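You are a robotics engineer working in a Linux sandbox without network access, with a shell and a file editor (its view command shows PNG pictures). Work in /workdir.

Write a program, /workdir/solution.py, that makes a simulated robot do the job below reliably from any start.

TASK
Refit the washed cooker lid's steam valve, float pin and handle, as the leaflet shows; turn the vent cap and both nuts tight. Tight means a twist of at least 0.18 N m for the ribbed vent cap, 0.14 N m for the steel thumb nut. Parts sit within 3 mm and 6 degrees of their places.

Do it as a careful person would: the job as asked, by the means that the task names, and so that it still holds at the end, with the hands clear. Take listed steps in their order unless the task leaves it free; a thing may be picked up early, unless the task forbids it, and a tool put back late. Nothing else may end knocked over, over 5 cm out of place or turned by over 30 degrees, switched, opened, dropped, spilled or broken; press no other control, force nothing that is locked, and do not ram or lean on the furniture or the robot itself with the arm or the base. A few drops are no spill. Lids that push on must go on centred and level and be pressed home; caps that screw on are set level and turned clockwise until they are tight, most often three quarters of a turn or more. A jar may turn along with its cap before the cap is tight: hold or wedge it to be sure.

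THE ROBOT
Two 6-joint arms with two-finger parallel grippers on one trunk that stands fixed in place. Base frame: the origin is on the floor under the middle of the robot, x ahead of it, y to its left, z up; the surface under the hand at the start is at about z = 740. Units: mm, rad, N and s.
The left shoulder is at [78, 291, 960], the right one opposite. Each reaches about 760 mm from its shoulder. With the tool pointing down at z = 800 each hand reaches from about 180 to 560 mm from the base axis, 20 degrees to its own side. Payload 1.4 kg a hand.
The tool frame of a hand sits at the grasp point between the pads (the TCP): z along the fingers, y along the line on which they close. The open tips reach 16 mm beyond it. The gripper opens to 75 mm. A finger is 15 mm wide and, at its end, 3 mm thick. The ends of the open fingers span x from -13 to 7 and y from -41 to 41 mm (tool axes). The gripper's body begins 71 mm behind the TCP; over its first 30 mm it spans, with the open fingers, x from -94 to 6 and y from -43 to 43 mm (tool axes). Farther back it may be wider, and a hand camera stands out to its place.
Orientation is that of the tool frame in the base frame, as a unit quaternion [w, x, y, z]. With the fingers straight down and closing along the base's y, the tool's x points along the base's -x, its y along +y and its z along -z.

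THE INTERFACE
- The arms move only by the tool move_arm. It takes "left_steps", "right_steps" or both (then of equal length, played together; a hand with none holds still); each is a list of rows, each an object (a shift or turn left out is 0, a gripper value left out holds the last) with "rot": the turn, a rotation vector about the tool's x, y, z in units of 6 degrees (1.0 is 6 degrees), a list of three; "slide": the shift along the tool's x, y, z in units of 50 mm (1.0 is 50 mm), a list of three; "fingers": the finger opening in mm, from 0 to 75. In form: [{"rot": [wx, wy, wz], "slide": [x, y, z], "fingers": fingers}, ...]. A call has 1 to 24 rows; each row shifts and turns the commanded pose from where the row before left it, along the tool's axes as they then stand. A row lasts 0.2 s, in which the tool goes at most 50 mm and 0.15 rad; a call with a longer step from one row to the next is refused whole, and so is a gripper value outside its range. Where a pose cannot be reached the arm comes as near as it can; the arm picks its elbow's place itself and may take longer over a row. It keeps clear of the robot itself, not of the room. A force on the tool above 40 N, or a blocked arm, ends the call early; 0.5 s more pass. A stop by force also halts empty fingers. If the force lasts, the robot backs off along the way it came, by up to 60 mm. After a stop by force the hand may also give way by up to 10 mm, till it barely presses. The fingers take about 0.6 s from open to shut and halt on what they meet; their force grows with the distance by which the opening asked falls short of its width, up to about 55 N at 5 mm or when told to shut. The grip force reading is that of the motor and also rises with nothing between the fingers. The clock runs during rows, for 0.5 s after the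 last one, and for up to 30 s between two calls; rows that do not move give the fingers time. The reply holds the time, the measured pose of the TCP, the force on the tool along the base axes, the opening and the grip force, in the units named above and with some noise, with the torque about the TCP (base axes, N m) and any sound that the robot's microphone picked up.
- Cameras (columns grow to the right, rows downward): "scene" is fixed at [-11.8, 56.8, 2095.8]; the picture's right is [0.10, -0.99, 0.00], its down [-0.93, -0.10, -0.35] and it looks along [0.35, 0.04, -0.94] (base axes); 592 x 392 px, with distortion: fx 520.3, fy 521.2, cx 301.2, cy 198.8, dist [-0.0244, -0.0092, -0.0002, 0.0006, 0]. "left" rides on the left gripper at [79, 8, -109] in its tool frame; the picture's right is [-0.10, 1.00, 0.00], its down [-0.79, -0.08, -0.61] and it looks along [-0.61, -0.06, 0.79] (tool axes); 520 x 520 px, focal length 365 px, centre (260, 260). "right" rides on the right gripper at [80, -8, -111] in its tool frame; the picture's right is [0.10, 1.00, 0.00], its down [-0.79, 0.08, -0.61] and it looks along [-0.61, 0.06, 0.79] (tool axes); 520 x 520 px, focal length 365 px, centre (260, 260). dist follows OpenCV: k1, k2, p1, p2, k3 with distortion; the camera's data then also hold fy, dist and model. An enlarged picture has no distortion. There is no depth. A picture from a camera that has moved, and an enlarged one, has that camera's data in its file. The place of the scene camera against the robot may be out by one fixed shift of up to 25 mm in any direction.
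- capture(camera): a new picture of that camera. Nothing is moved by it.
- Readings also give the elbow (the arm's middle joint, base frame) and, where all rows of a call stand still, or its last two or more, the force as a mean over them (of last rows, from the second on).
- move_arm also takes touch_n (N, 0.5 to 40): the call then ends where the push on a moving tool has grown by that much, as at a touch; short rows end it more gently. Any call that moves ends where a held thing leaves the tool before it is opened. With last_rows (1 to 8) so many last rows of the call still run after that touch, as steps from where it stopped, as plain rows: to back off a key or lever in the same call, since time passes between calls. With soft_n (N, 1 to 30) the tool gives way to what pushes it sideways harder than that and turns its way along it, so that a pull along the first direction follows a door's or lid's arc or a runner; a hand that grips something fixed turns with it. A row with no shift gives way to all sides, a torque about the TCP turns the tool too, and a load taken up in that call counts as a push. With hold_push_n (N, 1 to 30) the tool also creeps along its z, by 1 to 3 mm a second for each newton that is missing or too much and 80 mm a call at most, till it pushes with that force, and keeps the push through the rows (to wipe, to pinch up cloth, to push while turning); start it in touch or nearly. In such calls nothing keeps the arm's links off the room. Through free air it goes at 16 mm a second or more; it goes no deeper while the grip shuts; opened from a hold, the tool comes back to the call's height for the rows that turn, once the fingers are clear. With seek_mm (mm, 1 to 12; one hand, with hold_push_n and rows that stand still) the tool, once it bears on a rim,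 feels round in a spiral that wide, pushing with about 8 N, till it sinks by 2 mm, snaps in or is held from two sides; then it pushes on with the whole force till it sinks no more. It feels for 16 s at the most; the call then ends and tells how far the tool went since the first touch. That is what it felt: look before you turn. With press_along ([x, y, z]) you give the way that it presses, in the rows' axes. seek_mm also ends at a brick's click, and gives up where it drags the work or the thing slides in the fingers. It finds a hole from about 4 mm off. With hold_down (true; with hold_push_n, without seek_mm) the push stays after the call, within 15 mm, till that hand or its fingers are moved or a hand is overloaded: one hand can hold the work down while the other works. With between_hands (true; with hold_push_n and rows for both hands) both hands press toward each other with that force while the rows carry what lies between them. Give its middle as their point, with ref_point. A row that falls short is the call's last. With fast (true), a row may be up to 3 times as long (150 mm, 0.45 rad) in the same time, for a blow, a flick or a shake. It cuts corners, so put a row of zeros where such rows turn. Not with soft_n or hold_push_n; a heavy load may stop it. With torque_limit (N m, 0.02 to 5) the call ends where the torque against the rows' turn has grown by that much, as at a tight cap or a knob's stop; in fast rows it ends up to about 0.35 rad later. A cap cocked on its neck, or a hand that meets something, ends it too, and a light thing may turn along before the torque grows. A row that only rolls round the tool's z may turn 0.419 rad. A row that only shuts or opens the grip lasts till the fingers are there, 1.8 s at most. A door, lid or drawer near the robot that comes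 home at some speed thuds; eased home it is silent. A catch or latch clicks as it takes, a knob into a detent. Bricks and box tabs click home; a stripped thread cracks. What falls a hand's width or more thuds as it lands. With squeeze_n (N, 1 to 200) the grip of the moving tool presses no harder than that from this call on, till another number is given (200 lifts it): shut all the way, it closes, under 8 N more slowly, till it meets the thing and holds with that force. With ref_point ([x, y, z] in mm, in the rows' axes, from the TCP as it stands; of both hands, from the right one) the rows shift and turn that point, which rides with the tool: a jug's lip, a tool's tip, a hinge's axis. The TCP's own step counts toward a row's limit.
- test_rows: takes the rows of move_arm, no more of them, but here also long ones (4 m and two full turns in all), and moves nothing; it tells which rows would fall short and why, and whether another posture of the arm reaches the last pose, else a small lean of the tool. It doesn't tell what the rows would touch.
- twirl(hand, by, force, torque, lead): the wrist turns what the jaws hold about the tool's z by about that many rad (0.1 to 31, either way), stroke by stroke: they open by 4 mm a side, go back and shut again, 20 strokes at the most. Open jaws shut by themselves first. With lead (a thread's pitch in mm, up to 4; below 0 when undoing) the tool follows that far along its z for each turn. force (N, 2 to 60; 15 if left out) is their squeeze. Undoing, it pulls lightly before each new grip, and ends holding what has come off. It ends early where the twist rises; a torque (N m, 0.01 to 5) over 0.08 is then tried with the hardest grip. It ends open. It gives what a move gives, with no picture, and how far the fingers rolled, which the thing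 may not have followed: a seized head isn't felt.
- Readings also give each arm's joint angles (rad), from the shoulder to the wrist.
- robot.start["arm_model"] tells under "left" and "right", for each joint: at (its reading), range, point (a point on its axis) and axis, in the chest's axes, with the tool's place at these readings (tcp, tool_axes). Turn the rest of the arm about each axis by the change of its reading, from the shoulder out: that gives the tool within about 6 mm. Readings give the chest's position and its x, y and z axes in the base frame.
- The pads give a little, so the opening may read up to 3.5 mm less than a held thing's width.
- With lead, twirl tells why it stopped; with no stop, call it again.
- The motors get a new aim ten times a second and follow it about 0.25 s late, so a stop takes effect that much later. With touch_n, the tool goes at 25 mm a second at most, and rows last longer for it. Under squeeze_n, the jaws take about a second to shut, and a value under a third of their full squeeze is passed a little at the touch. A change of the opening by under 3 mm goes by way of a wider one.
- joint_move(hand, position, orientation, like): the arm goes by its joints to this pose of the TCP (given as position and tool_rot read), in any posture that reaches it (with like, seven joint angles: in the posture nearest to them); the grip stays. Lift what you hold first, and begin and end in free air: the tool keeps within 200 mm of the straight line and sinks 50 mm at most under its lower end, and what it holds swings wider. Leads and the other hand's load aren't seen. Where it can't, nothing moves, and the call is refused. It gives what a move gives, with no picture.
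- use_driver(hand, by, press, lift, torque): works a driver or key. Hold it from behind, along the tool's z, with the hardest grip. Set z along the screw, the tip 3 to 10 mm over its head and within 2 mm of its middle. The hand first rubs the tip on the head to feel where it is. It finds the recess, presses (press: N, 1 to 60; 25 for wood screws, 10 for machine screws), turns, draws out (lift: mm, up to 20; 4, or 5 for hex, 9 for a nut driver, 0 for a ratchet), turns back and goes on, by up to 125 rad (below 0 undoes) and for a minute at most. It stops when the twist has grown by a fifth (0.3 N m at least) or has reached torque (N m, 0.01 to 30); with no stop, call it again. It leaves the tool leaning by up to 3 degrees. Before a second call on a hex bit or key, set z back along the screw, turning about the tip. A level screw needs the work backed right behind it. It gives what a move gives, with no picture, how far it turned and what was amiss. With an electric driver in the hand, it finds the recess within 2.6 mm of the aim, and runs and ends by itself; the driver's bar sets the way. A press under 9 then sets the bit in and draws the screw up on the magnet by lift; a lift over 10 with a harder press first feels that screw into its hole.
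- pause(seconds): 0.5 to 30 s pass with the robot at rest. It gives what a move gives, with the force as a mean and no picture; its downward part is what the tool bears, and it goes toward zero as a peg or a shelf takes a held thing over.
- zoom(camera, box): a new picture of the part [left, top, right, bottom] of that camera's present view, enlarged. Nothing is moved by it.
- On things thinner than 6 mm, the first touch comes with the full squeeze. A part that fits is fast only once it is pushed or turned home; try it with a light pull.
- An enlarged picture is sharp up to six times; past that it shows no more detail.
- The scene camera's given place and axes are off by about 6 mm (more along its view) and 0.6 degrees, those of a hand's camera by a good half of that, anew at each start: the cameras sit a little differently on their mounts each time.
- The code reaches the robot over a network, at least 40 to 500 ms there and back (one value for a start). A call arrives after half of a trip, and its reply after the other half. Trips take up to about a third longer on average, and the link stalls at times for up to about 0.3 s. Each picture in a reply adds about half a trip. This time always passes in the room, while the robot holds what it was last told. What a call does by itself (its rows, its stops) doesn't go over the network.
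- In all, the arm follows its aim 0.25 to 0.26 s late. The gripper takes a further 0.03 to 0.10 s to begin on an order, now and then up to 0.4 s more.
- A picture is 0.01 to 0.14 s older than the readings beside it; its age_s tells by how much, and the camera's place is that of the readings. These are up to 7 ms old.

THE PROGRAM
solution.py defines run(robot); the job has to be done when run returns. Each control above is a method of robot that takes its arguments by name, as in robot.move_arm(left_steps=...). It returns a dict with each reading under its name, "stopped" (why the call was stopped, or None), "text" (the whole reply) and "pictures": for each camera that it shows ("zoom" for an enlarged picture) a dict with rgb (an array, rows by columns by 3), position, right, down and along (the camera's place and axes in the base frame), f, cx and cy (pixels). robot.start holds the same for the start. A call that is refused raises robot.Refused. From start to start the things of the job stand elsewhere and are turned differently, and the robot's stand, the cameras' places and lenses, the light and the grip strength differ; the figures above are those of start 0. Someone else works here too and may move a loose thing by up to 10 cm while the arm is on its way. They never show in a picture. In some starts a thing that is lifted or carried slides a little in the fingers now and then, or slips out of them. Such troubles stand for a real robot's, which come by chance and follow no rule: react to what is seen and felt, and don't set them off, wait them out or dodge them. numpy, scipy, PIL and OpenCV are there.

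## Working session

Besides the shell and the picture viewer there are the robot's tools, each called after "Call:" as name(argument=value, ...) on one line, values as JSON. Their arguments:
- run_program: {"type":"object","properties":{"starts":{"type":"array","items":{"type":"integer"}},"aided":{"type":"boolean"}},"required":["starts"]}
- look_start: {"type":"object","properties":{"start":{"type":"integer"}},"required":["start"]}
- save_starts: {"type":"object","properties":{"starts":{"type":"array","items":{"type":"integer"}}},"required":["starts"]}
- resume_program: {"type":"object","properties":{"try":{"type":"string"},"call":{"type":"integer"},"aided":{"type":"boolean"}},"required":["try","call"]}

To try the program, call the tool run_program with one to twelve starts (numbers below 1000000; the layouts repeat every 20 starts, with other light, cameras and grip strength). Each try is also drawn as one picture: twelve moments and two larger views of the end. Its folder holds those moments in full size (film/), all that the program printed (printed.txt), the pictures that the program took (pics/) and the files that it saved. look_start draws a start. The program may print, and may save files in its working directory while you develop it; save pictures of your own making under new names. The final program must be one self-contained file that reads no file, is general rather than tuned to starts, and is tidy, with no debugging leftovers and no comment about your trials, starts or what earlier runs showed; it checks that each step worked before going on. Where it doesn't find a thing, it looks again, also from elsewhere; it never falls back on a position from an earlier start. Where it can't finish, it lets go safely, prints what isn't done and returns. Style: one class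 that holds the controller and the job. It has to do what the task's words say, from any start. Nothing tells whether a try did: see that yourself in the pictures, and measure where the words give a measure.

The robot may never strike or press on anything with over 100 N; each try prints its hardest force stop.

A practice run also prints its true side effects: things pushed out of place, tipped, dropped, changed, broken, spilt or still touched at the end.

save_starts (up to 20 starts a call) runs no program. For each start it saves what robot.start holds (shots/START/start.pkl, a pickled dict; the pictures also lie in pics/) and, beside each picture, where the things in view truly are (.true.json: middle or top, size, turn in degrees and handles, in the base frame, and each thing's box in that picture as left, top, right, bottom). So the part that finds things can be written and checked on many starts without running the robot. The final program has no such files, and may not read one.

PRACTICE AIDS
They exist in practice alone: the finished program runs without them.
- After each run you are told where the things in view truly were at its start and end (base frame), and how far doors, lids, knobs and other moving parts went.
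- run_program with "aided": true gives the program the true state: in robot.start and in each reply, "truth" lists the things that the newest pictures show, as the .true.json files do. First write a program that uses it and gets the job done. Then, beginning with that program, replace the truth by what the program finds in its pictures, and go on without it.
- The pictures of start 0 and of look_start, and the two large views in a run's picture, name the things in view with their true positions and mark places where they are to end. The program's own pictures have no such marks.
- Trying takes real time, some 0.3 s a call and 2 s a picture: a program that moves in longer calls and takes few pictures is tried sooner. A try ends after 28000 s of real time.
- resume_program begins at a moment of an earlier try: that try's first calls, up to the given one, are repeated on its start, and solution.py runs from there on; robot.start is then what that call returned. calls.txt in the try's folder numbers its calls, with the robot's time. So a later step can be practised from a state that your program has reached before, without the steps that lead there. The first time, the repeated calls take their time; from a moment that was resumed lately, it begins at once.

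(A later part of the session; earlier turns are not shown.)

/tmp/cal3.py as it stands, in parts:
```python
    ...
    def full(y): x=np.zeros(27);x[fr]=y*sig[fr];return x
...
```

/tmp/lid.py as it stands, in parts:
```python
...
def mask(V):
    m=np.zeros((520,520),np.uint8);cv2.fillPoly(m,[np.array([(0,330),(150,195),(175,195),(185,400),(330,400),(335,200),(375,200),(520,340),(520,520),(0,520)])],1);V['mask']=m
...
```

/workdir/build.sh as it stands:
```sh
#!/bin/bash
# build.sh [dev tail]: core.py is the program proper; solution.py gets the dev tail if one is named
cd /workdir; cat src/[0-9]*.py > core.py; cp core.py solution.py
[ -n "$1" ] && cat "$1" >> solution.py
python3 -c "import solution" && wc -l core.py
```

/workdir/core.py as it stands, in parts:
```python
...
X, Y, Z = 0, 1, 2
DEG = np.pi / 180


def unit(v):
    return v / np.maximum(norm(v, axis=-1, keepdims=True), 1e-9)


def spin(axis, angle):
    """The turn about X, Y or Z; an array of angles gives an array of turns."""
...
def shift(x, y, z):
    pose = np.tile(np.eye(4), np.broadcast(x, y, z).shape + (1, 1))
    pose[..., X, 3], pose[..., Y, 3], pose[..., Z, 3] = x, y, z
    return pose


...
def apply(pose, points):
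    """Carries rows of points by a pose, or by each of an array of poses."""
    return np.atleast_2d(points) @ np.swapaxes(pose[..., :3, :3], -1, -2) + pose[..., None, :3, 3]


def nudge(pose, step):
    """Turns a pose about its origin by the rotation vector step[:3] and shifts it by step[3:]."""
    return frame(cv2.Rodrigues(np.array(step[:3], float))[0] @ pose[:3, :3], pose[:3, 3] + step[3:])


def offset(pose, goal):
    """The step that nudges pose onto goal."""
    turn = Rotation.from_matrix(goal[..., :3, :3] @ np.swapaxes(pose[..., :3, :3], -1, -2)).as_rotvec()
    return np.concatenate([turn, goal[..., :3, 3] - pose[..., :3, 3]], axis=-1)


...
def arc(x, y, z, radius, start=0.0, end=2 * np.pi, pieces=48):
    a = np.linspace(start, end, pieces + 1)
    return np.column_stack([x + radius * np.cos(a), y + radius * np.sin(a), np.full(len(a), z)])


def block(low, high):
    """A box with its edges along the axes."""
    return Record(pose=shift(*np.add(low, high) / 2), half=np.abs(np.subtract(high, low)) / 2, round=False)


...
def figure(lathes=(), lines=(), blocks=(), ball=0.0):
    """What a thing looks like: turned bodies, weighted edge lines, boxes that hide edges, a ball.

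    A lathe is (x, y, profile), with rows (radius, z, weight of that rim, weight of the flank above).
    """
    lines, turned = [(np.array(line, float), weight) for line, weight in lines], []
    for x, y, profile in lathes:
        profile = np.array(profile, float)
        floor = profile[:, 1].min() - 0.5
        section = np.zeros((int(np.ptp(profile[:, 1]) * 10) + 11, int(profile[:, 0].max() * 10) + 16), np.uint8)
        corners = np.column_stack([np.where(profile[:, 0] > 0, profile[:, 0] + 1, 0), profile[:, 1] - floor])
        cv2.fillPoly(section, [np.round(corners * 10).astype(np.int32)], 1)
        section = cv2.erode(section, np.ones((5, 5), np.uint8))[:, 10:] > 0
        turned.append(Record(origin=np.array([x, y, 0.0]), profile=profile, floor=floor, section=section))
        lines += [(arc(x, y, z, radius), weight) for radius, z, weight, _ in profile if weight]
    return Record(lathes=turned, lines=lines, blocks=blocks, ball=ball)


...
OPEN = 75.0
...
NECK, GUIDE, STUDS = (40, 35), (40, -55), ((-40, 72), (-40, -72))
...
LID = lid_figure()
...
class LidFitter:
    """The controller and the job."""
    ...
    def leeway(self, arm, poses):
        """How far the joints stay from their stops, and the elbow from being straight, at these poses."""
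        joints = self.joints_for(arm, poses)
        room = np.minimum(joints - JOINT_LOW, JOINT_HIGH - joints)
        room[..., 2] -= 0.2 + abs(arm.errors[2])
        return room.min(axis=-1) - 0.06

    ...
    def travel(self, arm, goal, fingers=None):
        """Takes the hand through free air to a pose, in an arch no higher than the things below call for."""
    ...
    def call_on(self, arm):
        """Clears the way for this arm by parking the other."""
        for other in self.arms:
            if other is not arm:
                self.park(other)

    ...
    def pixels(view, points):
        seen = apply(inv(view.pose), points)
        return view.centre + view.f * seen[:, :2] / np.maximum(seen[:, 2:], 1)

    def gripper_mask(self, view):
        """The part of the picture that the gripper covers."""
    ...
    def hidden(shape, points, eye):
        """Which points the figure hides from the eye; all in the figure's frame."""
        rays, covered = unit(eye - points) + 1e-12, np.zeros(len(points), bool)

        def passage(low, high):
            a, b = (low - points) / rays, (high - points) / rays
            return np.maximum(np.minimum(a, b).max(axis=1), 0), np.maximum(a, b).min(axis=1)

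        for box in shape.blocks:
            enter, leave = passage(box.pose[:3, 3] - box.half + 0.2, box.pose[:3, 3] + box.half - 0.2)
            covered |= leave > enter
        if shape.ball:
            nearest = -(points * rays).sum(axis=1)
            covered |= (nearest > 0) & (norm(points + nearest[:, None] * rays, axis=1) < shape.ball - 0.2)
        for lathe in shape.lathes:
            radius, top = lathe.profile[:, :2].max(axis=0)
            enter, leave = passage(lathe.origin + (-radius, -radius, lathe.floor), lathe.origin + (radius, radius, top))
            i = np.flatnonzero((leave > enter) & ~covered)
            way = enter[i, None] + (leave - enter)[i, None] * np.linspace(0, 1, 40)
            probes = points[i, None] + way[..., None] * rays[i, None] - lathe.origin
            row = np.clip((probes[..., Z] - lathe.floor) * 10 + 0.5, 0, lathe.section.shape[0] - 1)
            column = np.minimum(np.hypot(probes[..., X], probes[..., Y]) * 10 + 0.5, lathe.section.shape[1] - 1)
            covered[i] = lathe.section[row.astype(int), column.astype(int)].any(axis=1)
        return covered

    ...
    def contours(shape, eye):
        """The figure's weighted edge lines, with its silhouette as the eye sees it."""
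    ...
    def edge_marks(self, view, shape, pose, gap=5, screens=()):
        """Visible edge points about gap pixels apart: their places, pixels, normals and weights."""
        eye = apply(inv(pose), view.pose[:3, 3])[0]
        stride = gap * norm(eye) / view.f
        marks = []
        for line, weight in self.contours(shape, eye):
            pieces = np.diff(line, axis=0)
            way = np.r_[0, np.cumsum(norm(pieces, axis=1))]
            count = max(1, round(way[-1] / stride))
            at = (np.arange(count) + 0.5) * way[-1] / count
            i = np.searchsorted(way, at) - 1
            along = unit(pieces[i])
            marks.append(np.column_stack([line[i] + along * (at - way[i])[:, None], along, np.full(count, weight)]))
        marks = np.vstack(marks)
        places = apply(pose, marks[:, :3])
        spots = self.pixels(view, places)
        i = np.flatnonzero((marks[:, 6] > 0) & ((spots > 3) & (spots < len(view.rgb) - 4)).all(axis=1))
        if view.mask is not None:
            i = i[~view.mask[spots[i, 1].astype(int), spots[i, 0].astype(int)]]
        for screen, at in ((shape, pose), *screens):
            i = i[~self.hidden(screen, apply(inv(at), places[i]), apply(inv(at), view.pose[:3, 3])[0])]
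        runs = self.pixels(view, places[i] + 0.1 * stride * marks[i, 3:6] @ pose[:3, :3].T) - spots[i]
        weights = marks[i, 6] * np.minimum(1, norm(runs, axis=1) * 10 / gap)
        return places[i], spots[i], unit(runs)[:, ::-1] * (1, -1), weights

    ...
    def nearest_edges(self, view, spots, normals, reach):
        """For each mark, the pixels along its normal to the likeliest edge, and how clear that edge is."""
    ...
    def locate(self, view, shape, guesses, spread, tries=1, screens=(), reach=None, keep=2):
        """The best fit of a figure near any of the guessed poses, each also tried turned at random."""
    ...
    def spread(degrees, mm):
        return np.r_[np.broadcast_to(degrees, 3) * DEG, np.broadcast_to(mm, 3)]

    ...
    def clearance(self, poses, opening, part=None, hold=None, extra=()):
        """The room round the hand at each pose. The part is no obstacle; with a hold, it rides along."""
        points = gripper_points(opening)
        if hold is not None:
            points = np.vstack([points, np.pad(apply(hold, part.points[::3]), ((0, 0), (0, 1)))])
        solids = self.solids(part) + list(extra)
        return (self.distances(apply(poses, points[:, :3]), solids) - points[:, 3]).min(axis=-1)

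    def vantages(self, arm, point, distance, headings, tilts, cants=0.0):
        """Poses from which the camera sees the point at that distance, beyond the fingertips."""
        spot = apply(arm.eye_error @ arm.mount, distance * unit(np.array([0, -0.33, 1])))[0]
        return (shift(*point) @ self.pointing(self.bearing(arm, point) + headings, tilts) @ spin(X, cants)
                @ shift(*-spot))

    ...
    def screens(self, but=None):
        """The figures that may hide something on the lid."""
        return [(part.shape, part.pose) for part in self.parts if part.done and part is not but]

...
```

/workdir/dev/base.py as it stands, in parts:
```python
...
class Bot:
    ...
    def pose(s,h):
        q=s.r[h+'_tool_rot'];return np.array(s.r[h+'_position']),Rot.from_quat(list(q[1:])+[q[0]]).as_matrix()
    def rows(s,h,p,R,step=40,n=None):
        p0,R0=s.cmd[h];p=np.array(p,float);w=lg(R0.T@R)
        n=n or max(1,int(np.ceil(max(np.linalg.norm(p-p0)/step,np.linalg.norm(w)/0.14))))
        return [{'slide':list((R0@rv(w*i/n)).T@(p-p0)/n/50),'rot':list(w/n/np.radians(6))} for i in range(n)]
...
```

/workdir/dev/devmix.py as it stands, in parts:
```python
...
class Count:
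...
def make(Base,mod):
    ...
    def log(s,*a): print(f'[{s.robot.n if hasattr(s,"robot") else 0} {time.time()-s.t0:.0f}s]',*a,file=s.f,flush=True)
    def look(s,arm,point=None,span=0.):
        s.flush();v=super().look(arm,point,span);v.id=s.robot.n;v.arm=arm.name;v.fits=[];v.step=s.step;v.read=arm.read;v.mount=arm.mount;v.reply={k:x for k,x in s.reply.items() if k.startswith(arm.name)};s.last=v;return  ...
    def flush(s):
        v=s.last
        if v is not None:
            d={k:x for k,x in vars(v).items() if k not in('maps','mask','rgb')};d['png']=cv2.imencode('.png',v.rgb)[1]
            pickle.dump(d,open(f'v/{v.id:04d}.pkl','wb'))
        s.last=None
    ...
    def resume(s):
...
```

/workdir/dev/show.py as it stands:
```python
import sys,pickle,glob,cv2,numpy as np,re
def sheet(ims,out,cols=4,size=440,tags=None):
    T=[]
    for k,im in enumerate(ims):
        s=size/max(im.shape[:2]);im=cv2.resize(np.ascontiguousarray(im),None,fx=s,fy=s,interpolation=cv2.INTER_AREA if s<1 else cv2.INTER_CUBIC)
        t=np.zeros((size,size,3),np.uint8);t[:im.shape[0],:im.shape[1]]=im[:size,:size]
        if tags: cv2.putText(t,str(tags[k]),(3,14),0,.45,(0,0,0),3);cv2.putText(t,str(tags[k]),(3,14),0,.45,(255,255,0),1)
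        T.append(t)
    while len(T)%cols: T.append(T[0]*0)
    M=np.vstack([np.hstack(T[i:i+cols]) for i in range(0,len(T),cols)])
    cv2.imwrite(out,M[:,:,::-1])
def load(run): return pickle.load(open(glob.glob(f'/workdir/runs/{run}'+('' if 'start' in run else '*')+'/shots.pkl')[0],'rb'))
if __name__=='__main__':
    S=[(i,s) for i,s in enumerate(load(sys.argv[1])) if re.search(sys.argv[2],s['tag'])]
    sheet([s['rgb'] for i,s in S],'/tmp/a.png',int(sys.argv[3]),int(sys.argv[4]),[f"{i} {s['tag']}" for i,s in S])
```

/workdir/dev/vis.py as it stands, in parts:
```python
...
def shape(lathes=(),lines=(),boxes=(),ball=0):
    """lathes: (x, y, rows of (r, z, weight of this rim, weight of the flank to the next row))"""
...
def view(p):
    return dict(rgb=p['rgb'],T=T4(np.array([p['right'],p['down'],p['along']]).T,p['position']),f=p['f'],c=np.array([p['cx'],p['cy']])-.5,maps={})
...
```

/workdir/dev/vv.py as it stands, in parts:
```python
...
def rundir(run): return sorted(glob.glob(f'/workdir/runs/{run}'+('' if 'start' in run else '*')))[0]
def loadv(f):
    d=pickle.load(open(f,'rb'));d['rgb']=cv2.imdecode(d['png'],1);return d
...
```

View /tmp/a.png

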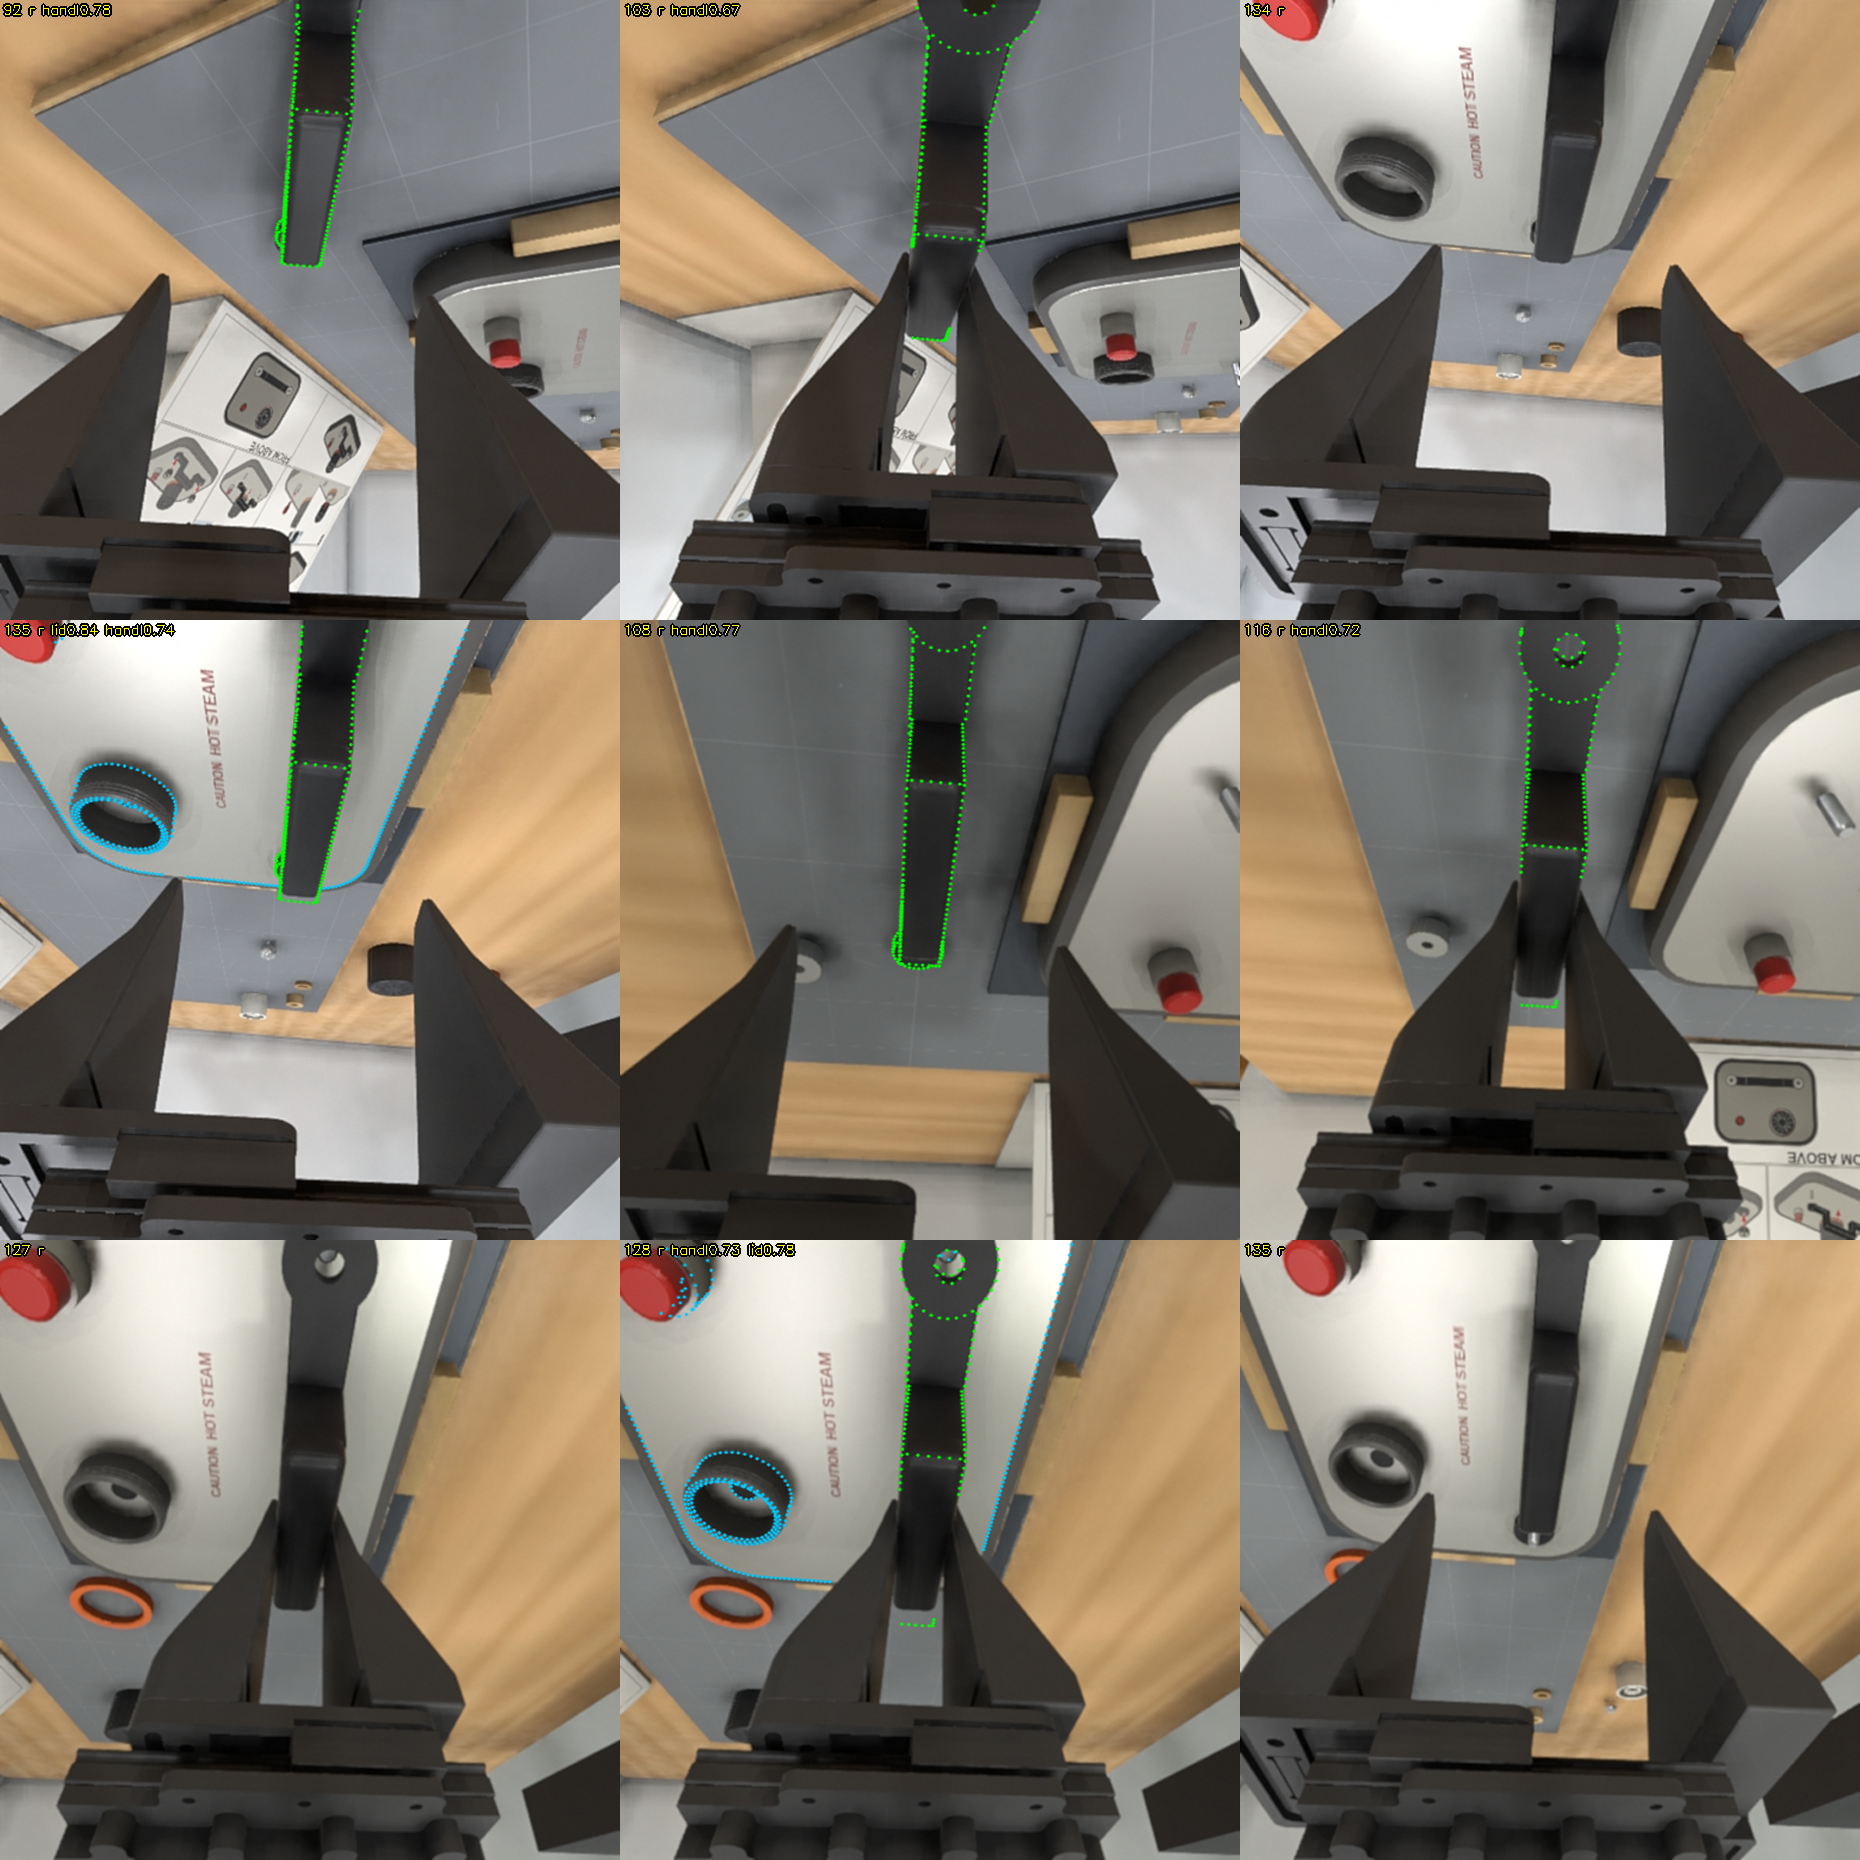

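```bash
cd /workdir; cat > dev/t_h.py <<'EOF'

import sys,os,re,traceback; sys.path.insert(0,'/workdir/dev')
import devmix,truthinit
def run(robot):
    s=devmix.make(LidFitter,globals())(robot);s.resume()
    try:
        for arm in s.arms[::-1]:
            arm.aim=arm.read
        for arm in s.arms[::-1]:
            s.call_on(arm);J=[]
            for k in range(7):
                h,t,c=s.random.uniform((-85,-25,-25),(85,25,25),(300,3)).T*DEG
                P=s.vantages(arm,s.lid[:3,3]+(-20,0,15),230,h,t+25*DEG,c)
                fit=np.minimum(s.leeway(arm,P)-.1,(s.clearance(P,OPEN)-15)/100);D=P[:,:3,:3]@arm.mount[:3,2]
                nov=norm(D[:,None]-np.array(J),axis=2).min(1) if J else 0
                i=np.argmax(nov+20*np.minimum(fit,0));J.append(D[i]);s.travel(arm,P[i],OPEN)
                s.step='wide';v=s.look(arm);f=s.locate(v,LID,[s.lid],s.spread(1,4),5,s.screens());s.log(f.score)
                for p,sp in (((-40,72,15),90),((-40,-72,15),90),((-40,0,25),110),((40,-55,12),50)):
                    s.step='zoom';s.look(arm,apply(s.lid,p)[0],sp)
    except Exception: s.log(traceback.format_exc())
    finally: s.flush()
EOF
./build.sh dev/t_h.py; grep STATE runs/017_start21/log.txt
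```

```text
979 core.py
[63 167s] STATE 63 float pin
[103 258s] STATE 103 handle
[137 343s] STATE 137 left nut
[160 403s] STATE 160 over
[167 430s] STATE 167 down
[180 480s] STATE 180 turned
```

Call:
resume_program(try="runs/017_start21", call=137)

```text
start 21: the program ran to its end; ended at 380 s after 102 calls; force stops 0; side effects: none; picture: runs/019_start21/film.png
truly, at the start (base frame, mm): orange sealing ring middle [598.0, 134.0, 756.0], turned -119.0 degrees; steam valve body middle [354.0, 288.0, 754.0], turned 135.0 degrees; steel valve ball middle [357.0, 378.0, 748.0], turned 177.0 degrees; red float pin middle [392.0, 236.0, 751.0], turned 0.0 degrees; bow handle middle [510.0, -198.0, 772.0], turned 0.0 degrees; ribbed vent cap middle [614.0, 318.0, 771.0], turned -139.0 degrees; steel thumb nut middle [388.0, -223.0, 747.0], turned -8.0 degrees; steel thumb nut middle [589.0, -255.0, 759.0], turned -141.0 degrees; spare cooker lid middle [515.0, -33.0, 776.0], turned -90.0 degrees; grey work board middle [560.0, 97.0, 755.0], turned -90.0 degrees
truly, at the end (base frame, mm): orange sealing ring middle [598.0, 134.0, 756.0], turned -119.0 degrees; steam valve body middle [354.0, 288.0, 754.0], turned 135.0 degrees; steel valve ball middle [357.0, 378.0, 748.0], turned 177.0 degrees; red float pin middle [556.0, -88.0, 790.0], turned -48.0 degrees; bow handle middle [475.0, -32.0, 798.0], turned 90.0 degrees; ribbed vent cap middle [614.0, 318.0, 771.0], turned -140.0 degrees; steel thumb nut middle [388.0, -223.0, 747.0], turned -8.0 degrees; steel thumb nut middle [589.0, -255.0, 759.0], turned -141.0 degrees; spare cooker lid middle [516.0, -33.0, 776.0], turned -90.0 degrees; grey work board middle [560.0, 97.0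, 755.0], turned -90.0 degrees; lid leaflet middle [827.0, 110.0, 873.0], turned -89.0 degrees
```

```bash
cd /workdir; cat runs/019*/log.txt | cut -c1-200;  python3 dev/vv.py '019:zoom' 8 240 raw
```

```text
[0 0s] RESUME /workdir/runs/017_start21/state_137_251.7.pkl 246.6
[140 7s] 0.7149928350713611
[147 19s] 0.7046625225445081
[155 35s] 0.7256400685995859
[162 47s] 0.8041143945628804
[169 58s] 0.7348505668381776
[176 71s] 0.8220327584225343
[183 83s] 0.7131165749420434
[192 102s] 0.698797483523409
[199 115s] 0.7204204087634849
[207 132s] 0.7580282207852465
[214 143s] 0.8224157122645949
[221 157s] 0.761514861011145
[228 168s] 0.7554708883503926
[235 180s] 0.7591248201502995
```

View /tmp/a.png

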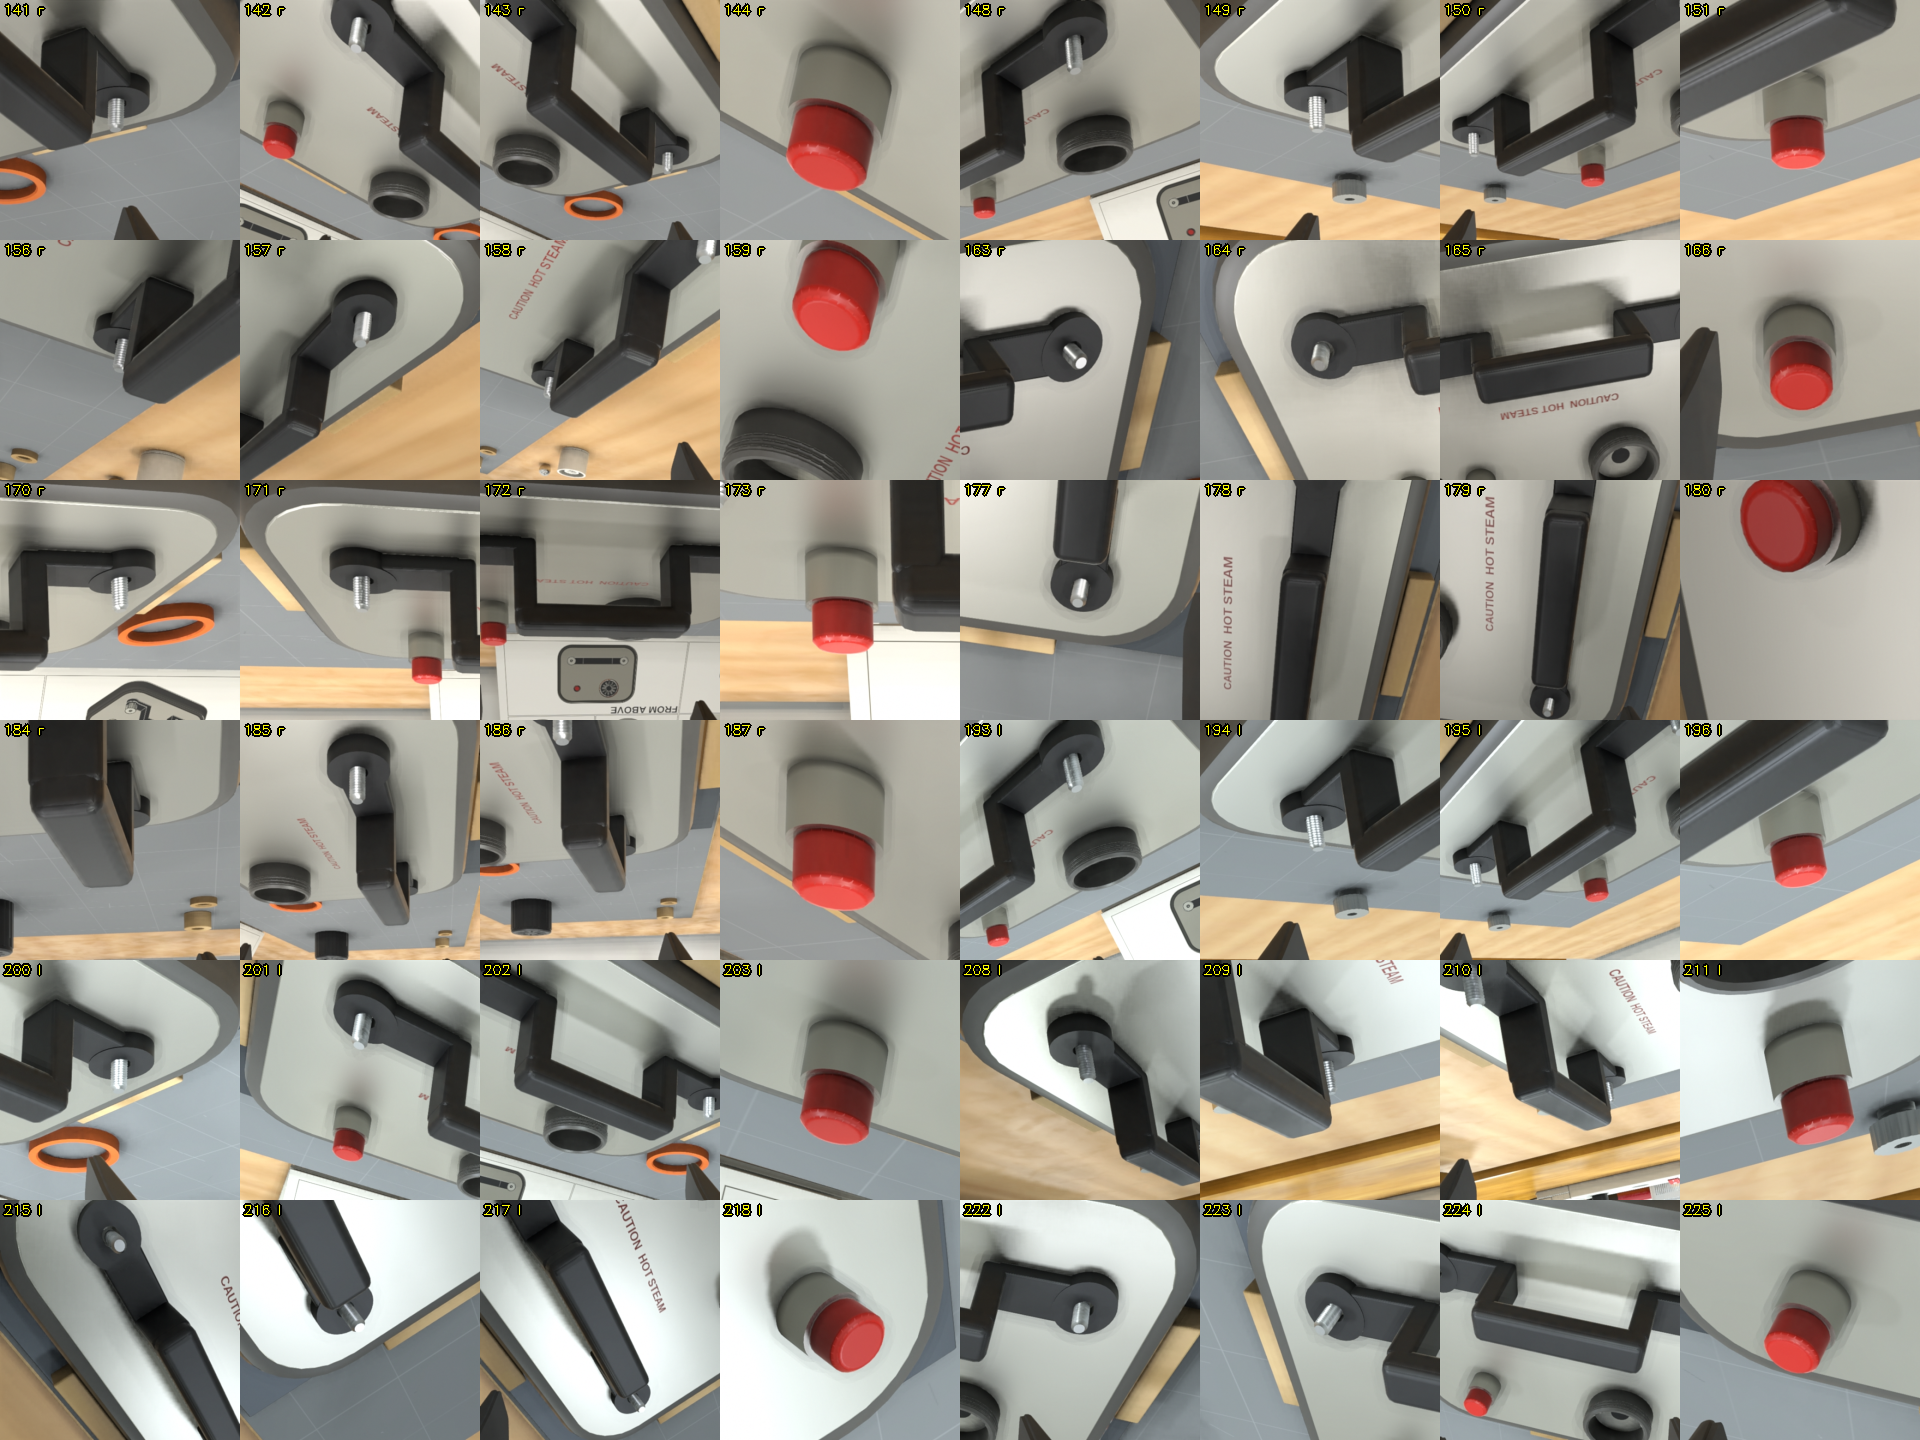

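```bash
cd /workdir; python3 - <<'EOF'
s=open('src/10_head.py').read()
s=s.replace('''def block(low, high):
    """A box with its edges along the axes."""
    return Record(pose=shift(*np.add(low, high) / 2), half=np.abs(np.subtract(high, low)) / 2, round=False)''','''def block(low, high, bevel=0.0):
    """A box with its edges along the axes, rounded off with the radius bevel."""
    return Record(pose=shift(*np.add(low, high) / 2), half=np.abs(np.subtract(high, low)) / 2, bevel=bevel, round=False)''')
s=s.replace("turned bodies, weighted edge lines, boxes that hide edges, a ball.","turned bodies, weighted edge lines, boxes, a ball.")
open('src/10_head.py','w').write(s)
s=open('src/30_see.py').read()
s=s.replace('''            enter, leave = passage(box.pose[:3, 3] - box.half + 0.2, box.pose[:3, 3] + box.half - 0.2)
''','''            core = box.half - 0.3 * box.bevel - 0.2
            enter, leave = passage(box.pose[:3, 3] - core, box.pose[:3, 3] + core)
''')
s=s.replace('''        for lathe in shape.lathes:
            x, y, z = eye - lathe.origin
''','''        for box in shape.blocks:
            middles = box.pose[:3, 3] + BOX_EDGES * (box.half - box.bevel)
            runs = 1 - np.abs(BOX_EDGES)
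            normals = unit(np.cross(runs, eye - middles))
            normals *= np.sign((normals * BOX_EDGES).sum(axis=1, keepdims=True))
            ends = middles + box.bevel * normals + np.multiply.outer((-1, 1), runs * (box.half - box.bevel))
            lines += zip(ends.swapaxes(0, 1), (normals * BOX_EDGES >= 0).all(axis=1))
        for lathe in shape.lathes:
            x, y, z = eye - lathe.origin
''')
s=s.replace('''        for line, weight in self.contours(shape, eye):
            pieces''','''        for line, weight in self.contours(shape, eye):
            if not weight:
                continue
            pieces''')
s=s.replace("i = np.flatnonzero((marks[:, 6] > 0) & ((spots > 3) & (spots < len(view.rgb) - 4)).all(axis=1))","i = np.flatnonzero(((spots > 3) & (spots < len(view.rgb) - 4)).all(axis=1))")
open('src/30_see.py','w').write(s)
s=open('src/10_head.py').read()
s=s.replace("DEG = np.pi / 180\n","DEG = np.pi / 180\nBOX_EDGES = np.array([np.roll((0, a, b), axis) for axis in (X, Y, Z) for a in (1, -1) for b in (1, -1)])\n")
open('src/10_head.py','w').write(s)
EOF
./build.sh
cat > dev/bundle.py <<'EOF'
# bundle fit of shape parameters on top of core
import sys,glob,pickle;sys.path.insert(0,'/workdir');sys.path.insert(0,'/workdir/dev')
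from core import *
import core,vv,show
from scipy.sparse import lil_matrix
np.set_printoptions(precision=2,suppress=True,linewidth=200)
S=LidFitter(Record(start=pickle.load(open('/workdir/shots/0/start.pkl','rb'))))
def load(f):
    d=vv.loadv(f);v=Record(**d);v.maps={};v.mask=S.gripper_mask(v);return v
def views(run): return [load(f) for f in sorted(glob.glob(vv.rundir(run)+'/v/*.pkl'))]
def pts(shape,eye,idx,fr):
    C=S.contours(shape,eye);out=np.zeros((len(idx),3))
    for i in np.unique(idx):
        L=np.asarray(C[i][0]);m=idx==i;t=fr[m]*(len(L)-1);k=np.minimum(t.astype(int),len(L)-2);out[m]=L[k]+(L[k+1]-L[k])*(t-k)[:,None]
    return out
def marks(v,shape,pose,screens,reach):
    eye=apply(inv(pose),v.pose[:3,3])[0];idx,fr,w=[],[],[]
    for i,(L,wt) in enumerate(S.contours(shape,eye)):
        if wt:
            n=max(1,int(norm(np.diff(S.pixels(v,apply(pose,L)),axis=0),axis=1).sum()/5));n=min(n,400);idx+=[i]*n;fr+=list((np.arange(n)+.5)/n);w+=[float(wt)]*n
    idx,fr,w=np.array(idx),np.array(fr),np.array(w);P=apply(pose,pts(shape,eye,idx,fr));u=S.pixels(v,P)
    i=np.flatnonzero(((u>3)&(u<516)).all(1))
    if v.mask is not None: i=i[~v.mask[u[i,1].astype(int),u[i,0].astype(int)]]
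    for sc,at in ((shape,pose),*screens): i=i[~S.hidden(sc,apply(inv(at),P[i]),apply(inv(at),v.pose[:3,3])[0])]
    if len(i)<3: return None
    idx,fr,w,u=idx[i],fr[i],w[i],u[i];n=unit(S.pixels(v,apply(pose,pts(shape,eye,idx,fr+1e-3)))-u)[:,::-1]*(1,-1)
    m,c=S.nearest_edges(v,u,n,reach)
    return Record(idx=idx,fr=fr,w=w*c,w0=w,n=n,t=u+n*m[:,None],u=u,miss=m)
def fit(groups,objs,P,free,reaches=(6,4,3,2,2),sig=1.):
    """groups: lists of views sharing a camera correction; objs: name->(maker(P), pose, pose sigma)"""
    P0=dict(P);K=list(free);G=len(groups);names=list(objs);poses={k:objs[k][1] for k in names};pose0=dict(poses)
    for reach in reaches:
        sh={k:objs[k][0](P) for k in names};shp=[{k:objs[k][0]({**P,q:P[q]+.02}) for k in names} for q in K]
        N=6*G+6*len(names)+len(K);H=np.zeros((N,N));b=np.zeros(N);sc=[0,0];rows=[]
        for g,vs in enumerate(groups):
            for v in vs:
                v.dots=[]
                for j,k in enumerate(names):
                    M=marks(v,sh[k],poses[k],[(sh[o],poses[o]) for o in names if o!=k],reach)
                    if M is None: continue
                    v.dots.append(M.u);eye=apply(inv(poses[k]),v.pose[:3,3])[0];L=pts(sh[k],eye,M.idx,M.fr);W=apply(poses[k],L)
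                    seen=apply(inv(v.pose),W);pull=np.column_stack([M.n,-(M.n*seen[:,:2]).sum(1)/seen[:,2]])*v.f/seen[:,2:]@v.pose[:3,:3].T
                    J=np.zeros((len(W),N));J[:,6*g:6*g+6]=-np.c_[np.cross(W-v.pose[:3,3],pull),pull]
                    J[:,6*G+6*j:6*G+6*j+6]=np.c_[np.cross(W-poses[k][:3,3],pull),pull]
                    for q in range(len(K)): J[:,N-len(K)+q]=(((pts(shp[q][k],eye,M.idx,M.fr)-L)/.02)@poses[k][:3,:3].T*pull).sum(1)
                    rows.append((J.astype(np.float32),M.miss,M.w));sc[0]+=(M.w*np.exp(-.5*(M.miss/1.2)**2)).sum();sc[1]+=M.w0.sum()
        pr=np.r_[np.tile(1/S.spread(20,50)**2,G),np.concatenate([1/np.square(objs[k][2]) for k in names]),np.full(len(K),1/sig**2)]
        off=np.r_[np.zeros(6*G),np.concatenate([offset(pose0[k],poses[k]) for k in names]),[P[q]-P0[q] for q in K]];x=np.zeros(N)
        for wd in (.8,.5,.35,.35):
            H=np.diag(pr);b=-pr*off
            for J,m,w in rows:
                t=w/(1+((m-J@x)/(wd*reach))**2)**2;H=H+(J*t[:,None]).T@J;b=b+J.T@(t*m)
            x=np.linalg.solve(H,b)
        for g,vs in enumerate(groups):
            for v in vs: v.pose=nudge(v.pose,x[6*g:6*g+6])
        for j,k in enumerate(names): poses[k]=nudge(poses[k],x[6*G+6*j:6*G+6*j+6])
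        for q,k in enumerate(K): P[k]+=x[N-len(K)+q]
        print('reach',reach,'score %.3f'%(sc[0]/sc[1]))
    print({k:round(float(v),2) for k,v in P.items()});print('sd',dict(zip(K,np.sqrt(np.diag(inv(H)))[N-len(K):].round(2).tolist())))
    for k in names: print(k,offset(pose0[k],poses[k])/S.spread(1,1))
    return poses
def sheet(vs,cols=3,size=620):
    ims=[]
    for v in vs:
        im=cv2.resize(v.rgb,None,fx=2,fy=2,interpolation=cv2.INTER_CUBIC)
        for u in v.dots:
            for p in u: cv2.circle(im,tuple(np.round((p*2+.5)*8).astype(int)),9,(0,255,0),-1,cv2.LINE_AA,3)
        ims.append(im)
    show.sheet(ims,'/tmp/a.png',cols,size,[v.id for v in vs])
def pin(p): return figure([(0,0,[(0,0,0,0),(p['p_r0'],0,.5,1),(p['p_r'],p['p_c'],.3,1),(p['p_r'],p['p_h0'],0,0),(p['p_R']-p['p_b'],p['p_h0'],0,0),(p['p_R'],p['p_h0']+p['p_b'],1,1),(p['p_R'],p['p_h1'],.5,1),(p['p_rt'],p['p_h'],.7,0),(0,p['p_h'],0,0)])])
PIN=dict(p_r0=3.5,p_r=4.45,p_c=1.2,p_h0=12.2,p_R=8.,p_b=.1,p_h1=21.6,p_rt=6.6,p_h=23.2)
EOF
cat > /tmp/b1.py <<'EOF'
import sys;sys.path.insert(0,'/workdir/dev')
from bundle import *
V=views('019');G=[]
st=pickle.load(open('/workdir/runs/017_start21/state_137_251.7.pkl','rb'));L0=st['lid']
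for v in V:
    if v.step=='wide': G.append([]);T=inv(max(v.fits,key=lambda f:f['score'])['pose'])
    v.pose=T@v.pose;G[-1].append(v)
def handle(p):
    lathes=[(72*e,0,[(p['hr'],0,.5,0),(p['eR'],0,1,1),(p['eR'],p['eh'],1,0),(p['hr'],p['eh'],2,0)]) for e in (1,-1)]
    B=[block((-p['bl'],-p['bw'],p['b0']),(p['bl'],p['bw'],p['b1']),p['bb'])]
    for e in (1,-1): B+=[block((p['x0']*e,-p['pw'],0),(p['x1']*e,p['pw'],p['pt']),p['pb']),block((p['fx']*e,-p['fw'],0),(66*e,p['fw'],p['fh']),p['fb'])]
    return figure(lathes,(),B)
def lid(p):
    neck=[(17.45,0,0,0),(p['nr'],0,1,1),(p['nr'],8,0,0),(p['nt'],9,0,1),(p['nt'],15,0,0),(p['nc'],p['nh'],.5,0),(p['ni2'],p['nh'],.5,0),(p['ni'],15,.5,0)]
    guide=[(5,0,0,0),(p['gr'],0,.7,1),(p['gr'],p['gh'],1,0),(6.4,p['gh'],1,0),(5.2,11.8,1,0)]
    stud=[(0,0,0,0),(p['sr'],0,.5,1),(p['sr'],p['sc'],0,1),(p['st'],p['sh'],1,0),(0,p['sh'],0,0)]
    rim=np.vstack([arc(p['rx']*x,p['ry']*y,p['rz'],p['rr'],k*np.pi/2,(k+1)*np.pi/2,6) for k,(x,y) in enumerate([(1,1),(-1,1),(-1,-1),(1,-1)])])
    return figure([(*NECK,neck),(*GUIDE,guide)]+[(*q,stud) for q in STUDS],[(np.vstack([rim,rim[:1]]),1),(arc(*NECK,0,6),1)])
P=dict(hr=3.6,eR=12,eh=6.2,bl=40,bw=9,b0=30,b1=40,bb=2.5,x0=30,x1=40,pw=9,pt=34,pb=1.5,fx=31,fw=8.8,fh=5.3,fb=.8,
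 nr=21,nt=21.25,nc=19.8,nh=16,ni2=18.45,ni=17.45,gr=9.5,gh=13,sr=2.95,sc=16.4,st=2,sh=17.9,rx=45.2,ry=70.2,rz=-.1,rr=31.6,**PIN)
free=[k for k in P if k not in('p_r0','p_r','p_c','p_b','hr')]
fit(G,dict(lid=(lid,np.eye(4),S.spread(.001,.001)),handle=(handle,shift(-40,0,0)@spin(Z,np.pi/2),S.spread((.05,.05,1),(1,1,.01))),pin=(pin,shift(*GUIDE,.8),S.spread(1,(1,1,.01)))),P,free,(8,6,4,3,2,2))
sheet([v for v in V if v.id in(142,149,165,171,172,185,201,224,187)])
EOF
time python3 /tmp/b1.py
```

```text
990 core.py
reach 8 score 0.429
reach 6 score 0.731
reach 4 score 0.751
reach 3 score 0.755
reach 2 score 0.755
reach 2 score 0.754
{'hr': 3.6, 'eR': 11.92, 'eh': 6.35, 'bl': 39.79, 'bw': 8.74, 'b0': 28.12, 'b1': 39.77, 'bb': 3.89, 'x0': 30.1, 'x1': 39.87, 'pw': 8.97, 'pt': 38.42, 'pb': 2.37, 'fx': 30.94, 'fw': 8.97, 'fh': 5.88, 'fb': 1.23, 'nr': 20.83, 'nt': 21.16, 'nc': 19.75, 'nh': 16.02, 'ni2': 18.41, 'ni': 17.29, 'gr': 9.46, 'gh': 13.03, 'sr': 2.98, 'sc': 16.44, 'st': 2.01, 'sh': 17.99, 'rx': 45.12, 'ry': 70.1, 'rz': -0.08, 'rr': 31.61, 'p_r0': 3.5, 'p_r': 4.45, 'p_c': 1.2, 'p_h0': 12.29, 'p_R': 7.84, 'p_b': 0.1, 'p_h1': 21.78, 'p_rt': 5.99, 'p_h': 23.15}
sd {'eR': 0.01, 'eh': 0.01, 'bl': 0.02, 'bw': 0.01, 'b0': 0.02, 'b1': 0.02, 'bb': 0.05, 'x0': 0.01, 'x1': 0.01, 'pw': 0.01, 'pt': 0.04, 'pb': 0.03, 'fx': 0.03, 'fw': 0.01, 'fh': 0.02, 'fb': 0.04, 'nr': 0.01, 'nt': 0.03, 'nc': 0.02, 'nh': 0.02, 'ni2': 0.02, 'ni': 0.03, 'gr': 0.0, 'gh': 0.01, 'sr': 0.01, 'sc': 0.13, 'st': 0.02, 'sh': 0.02, 'rx': 0.04, 'ry': 0.04, 'rz': 0.01, 'rr': 0.04, 'p_h0': 0.02, 'p_R': 0.01, 'p_h1': 0.02, 'p_rt': 0.01, 'p_h': 0.02}
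lid [-0. -0.  0. -0. -0. -0.]
handle [ 0.   -0.05 -0.1  -0.08  0.95  0.02]
pin [-0.03 -0.27 -0.46  0.16  0.08  0.  ]
real	1m1.994s
user	1m3.842s
sys	0m1.016s
```

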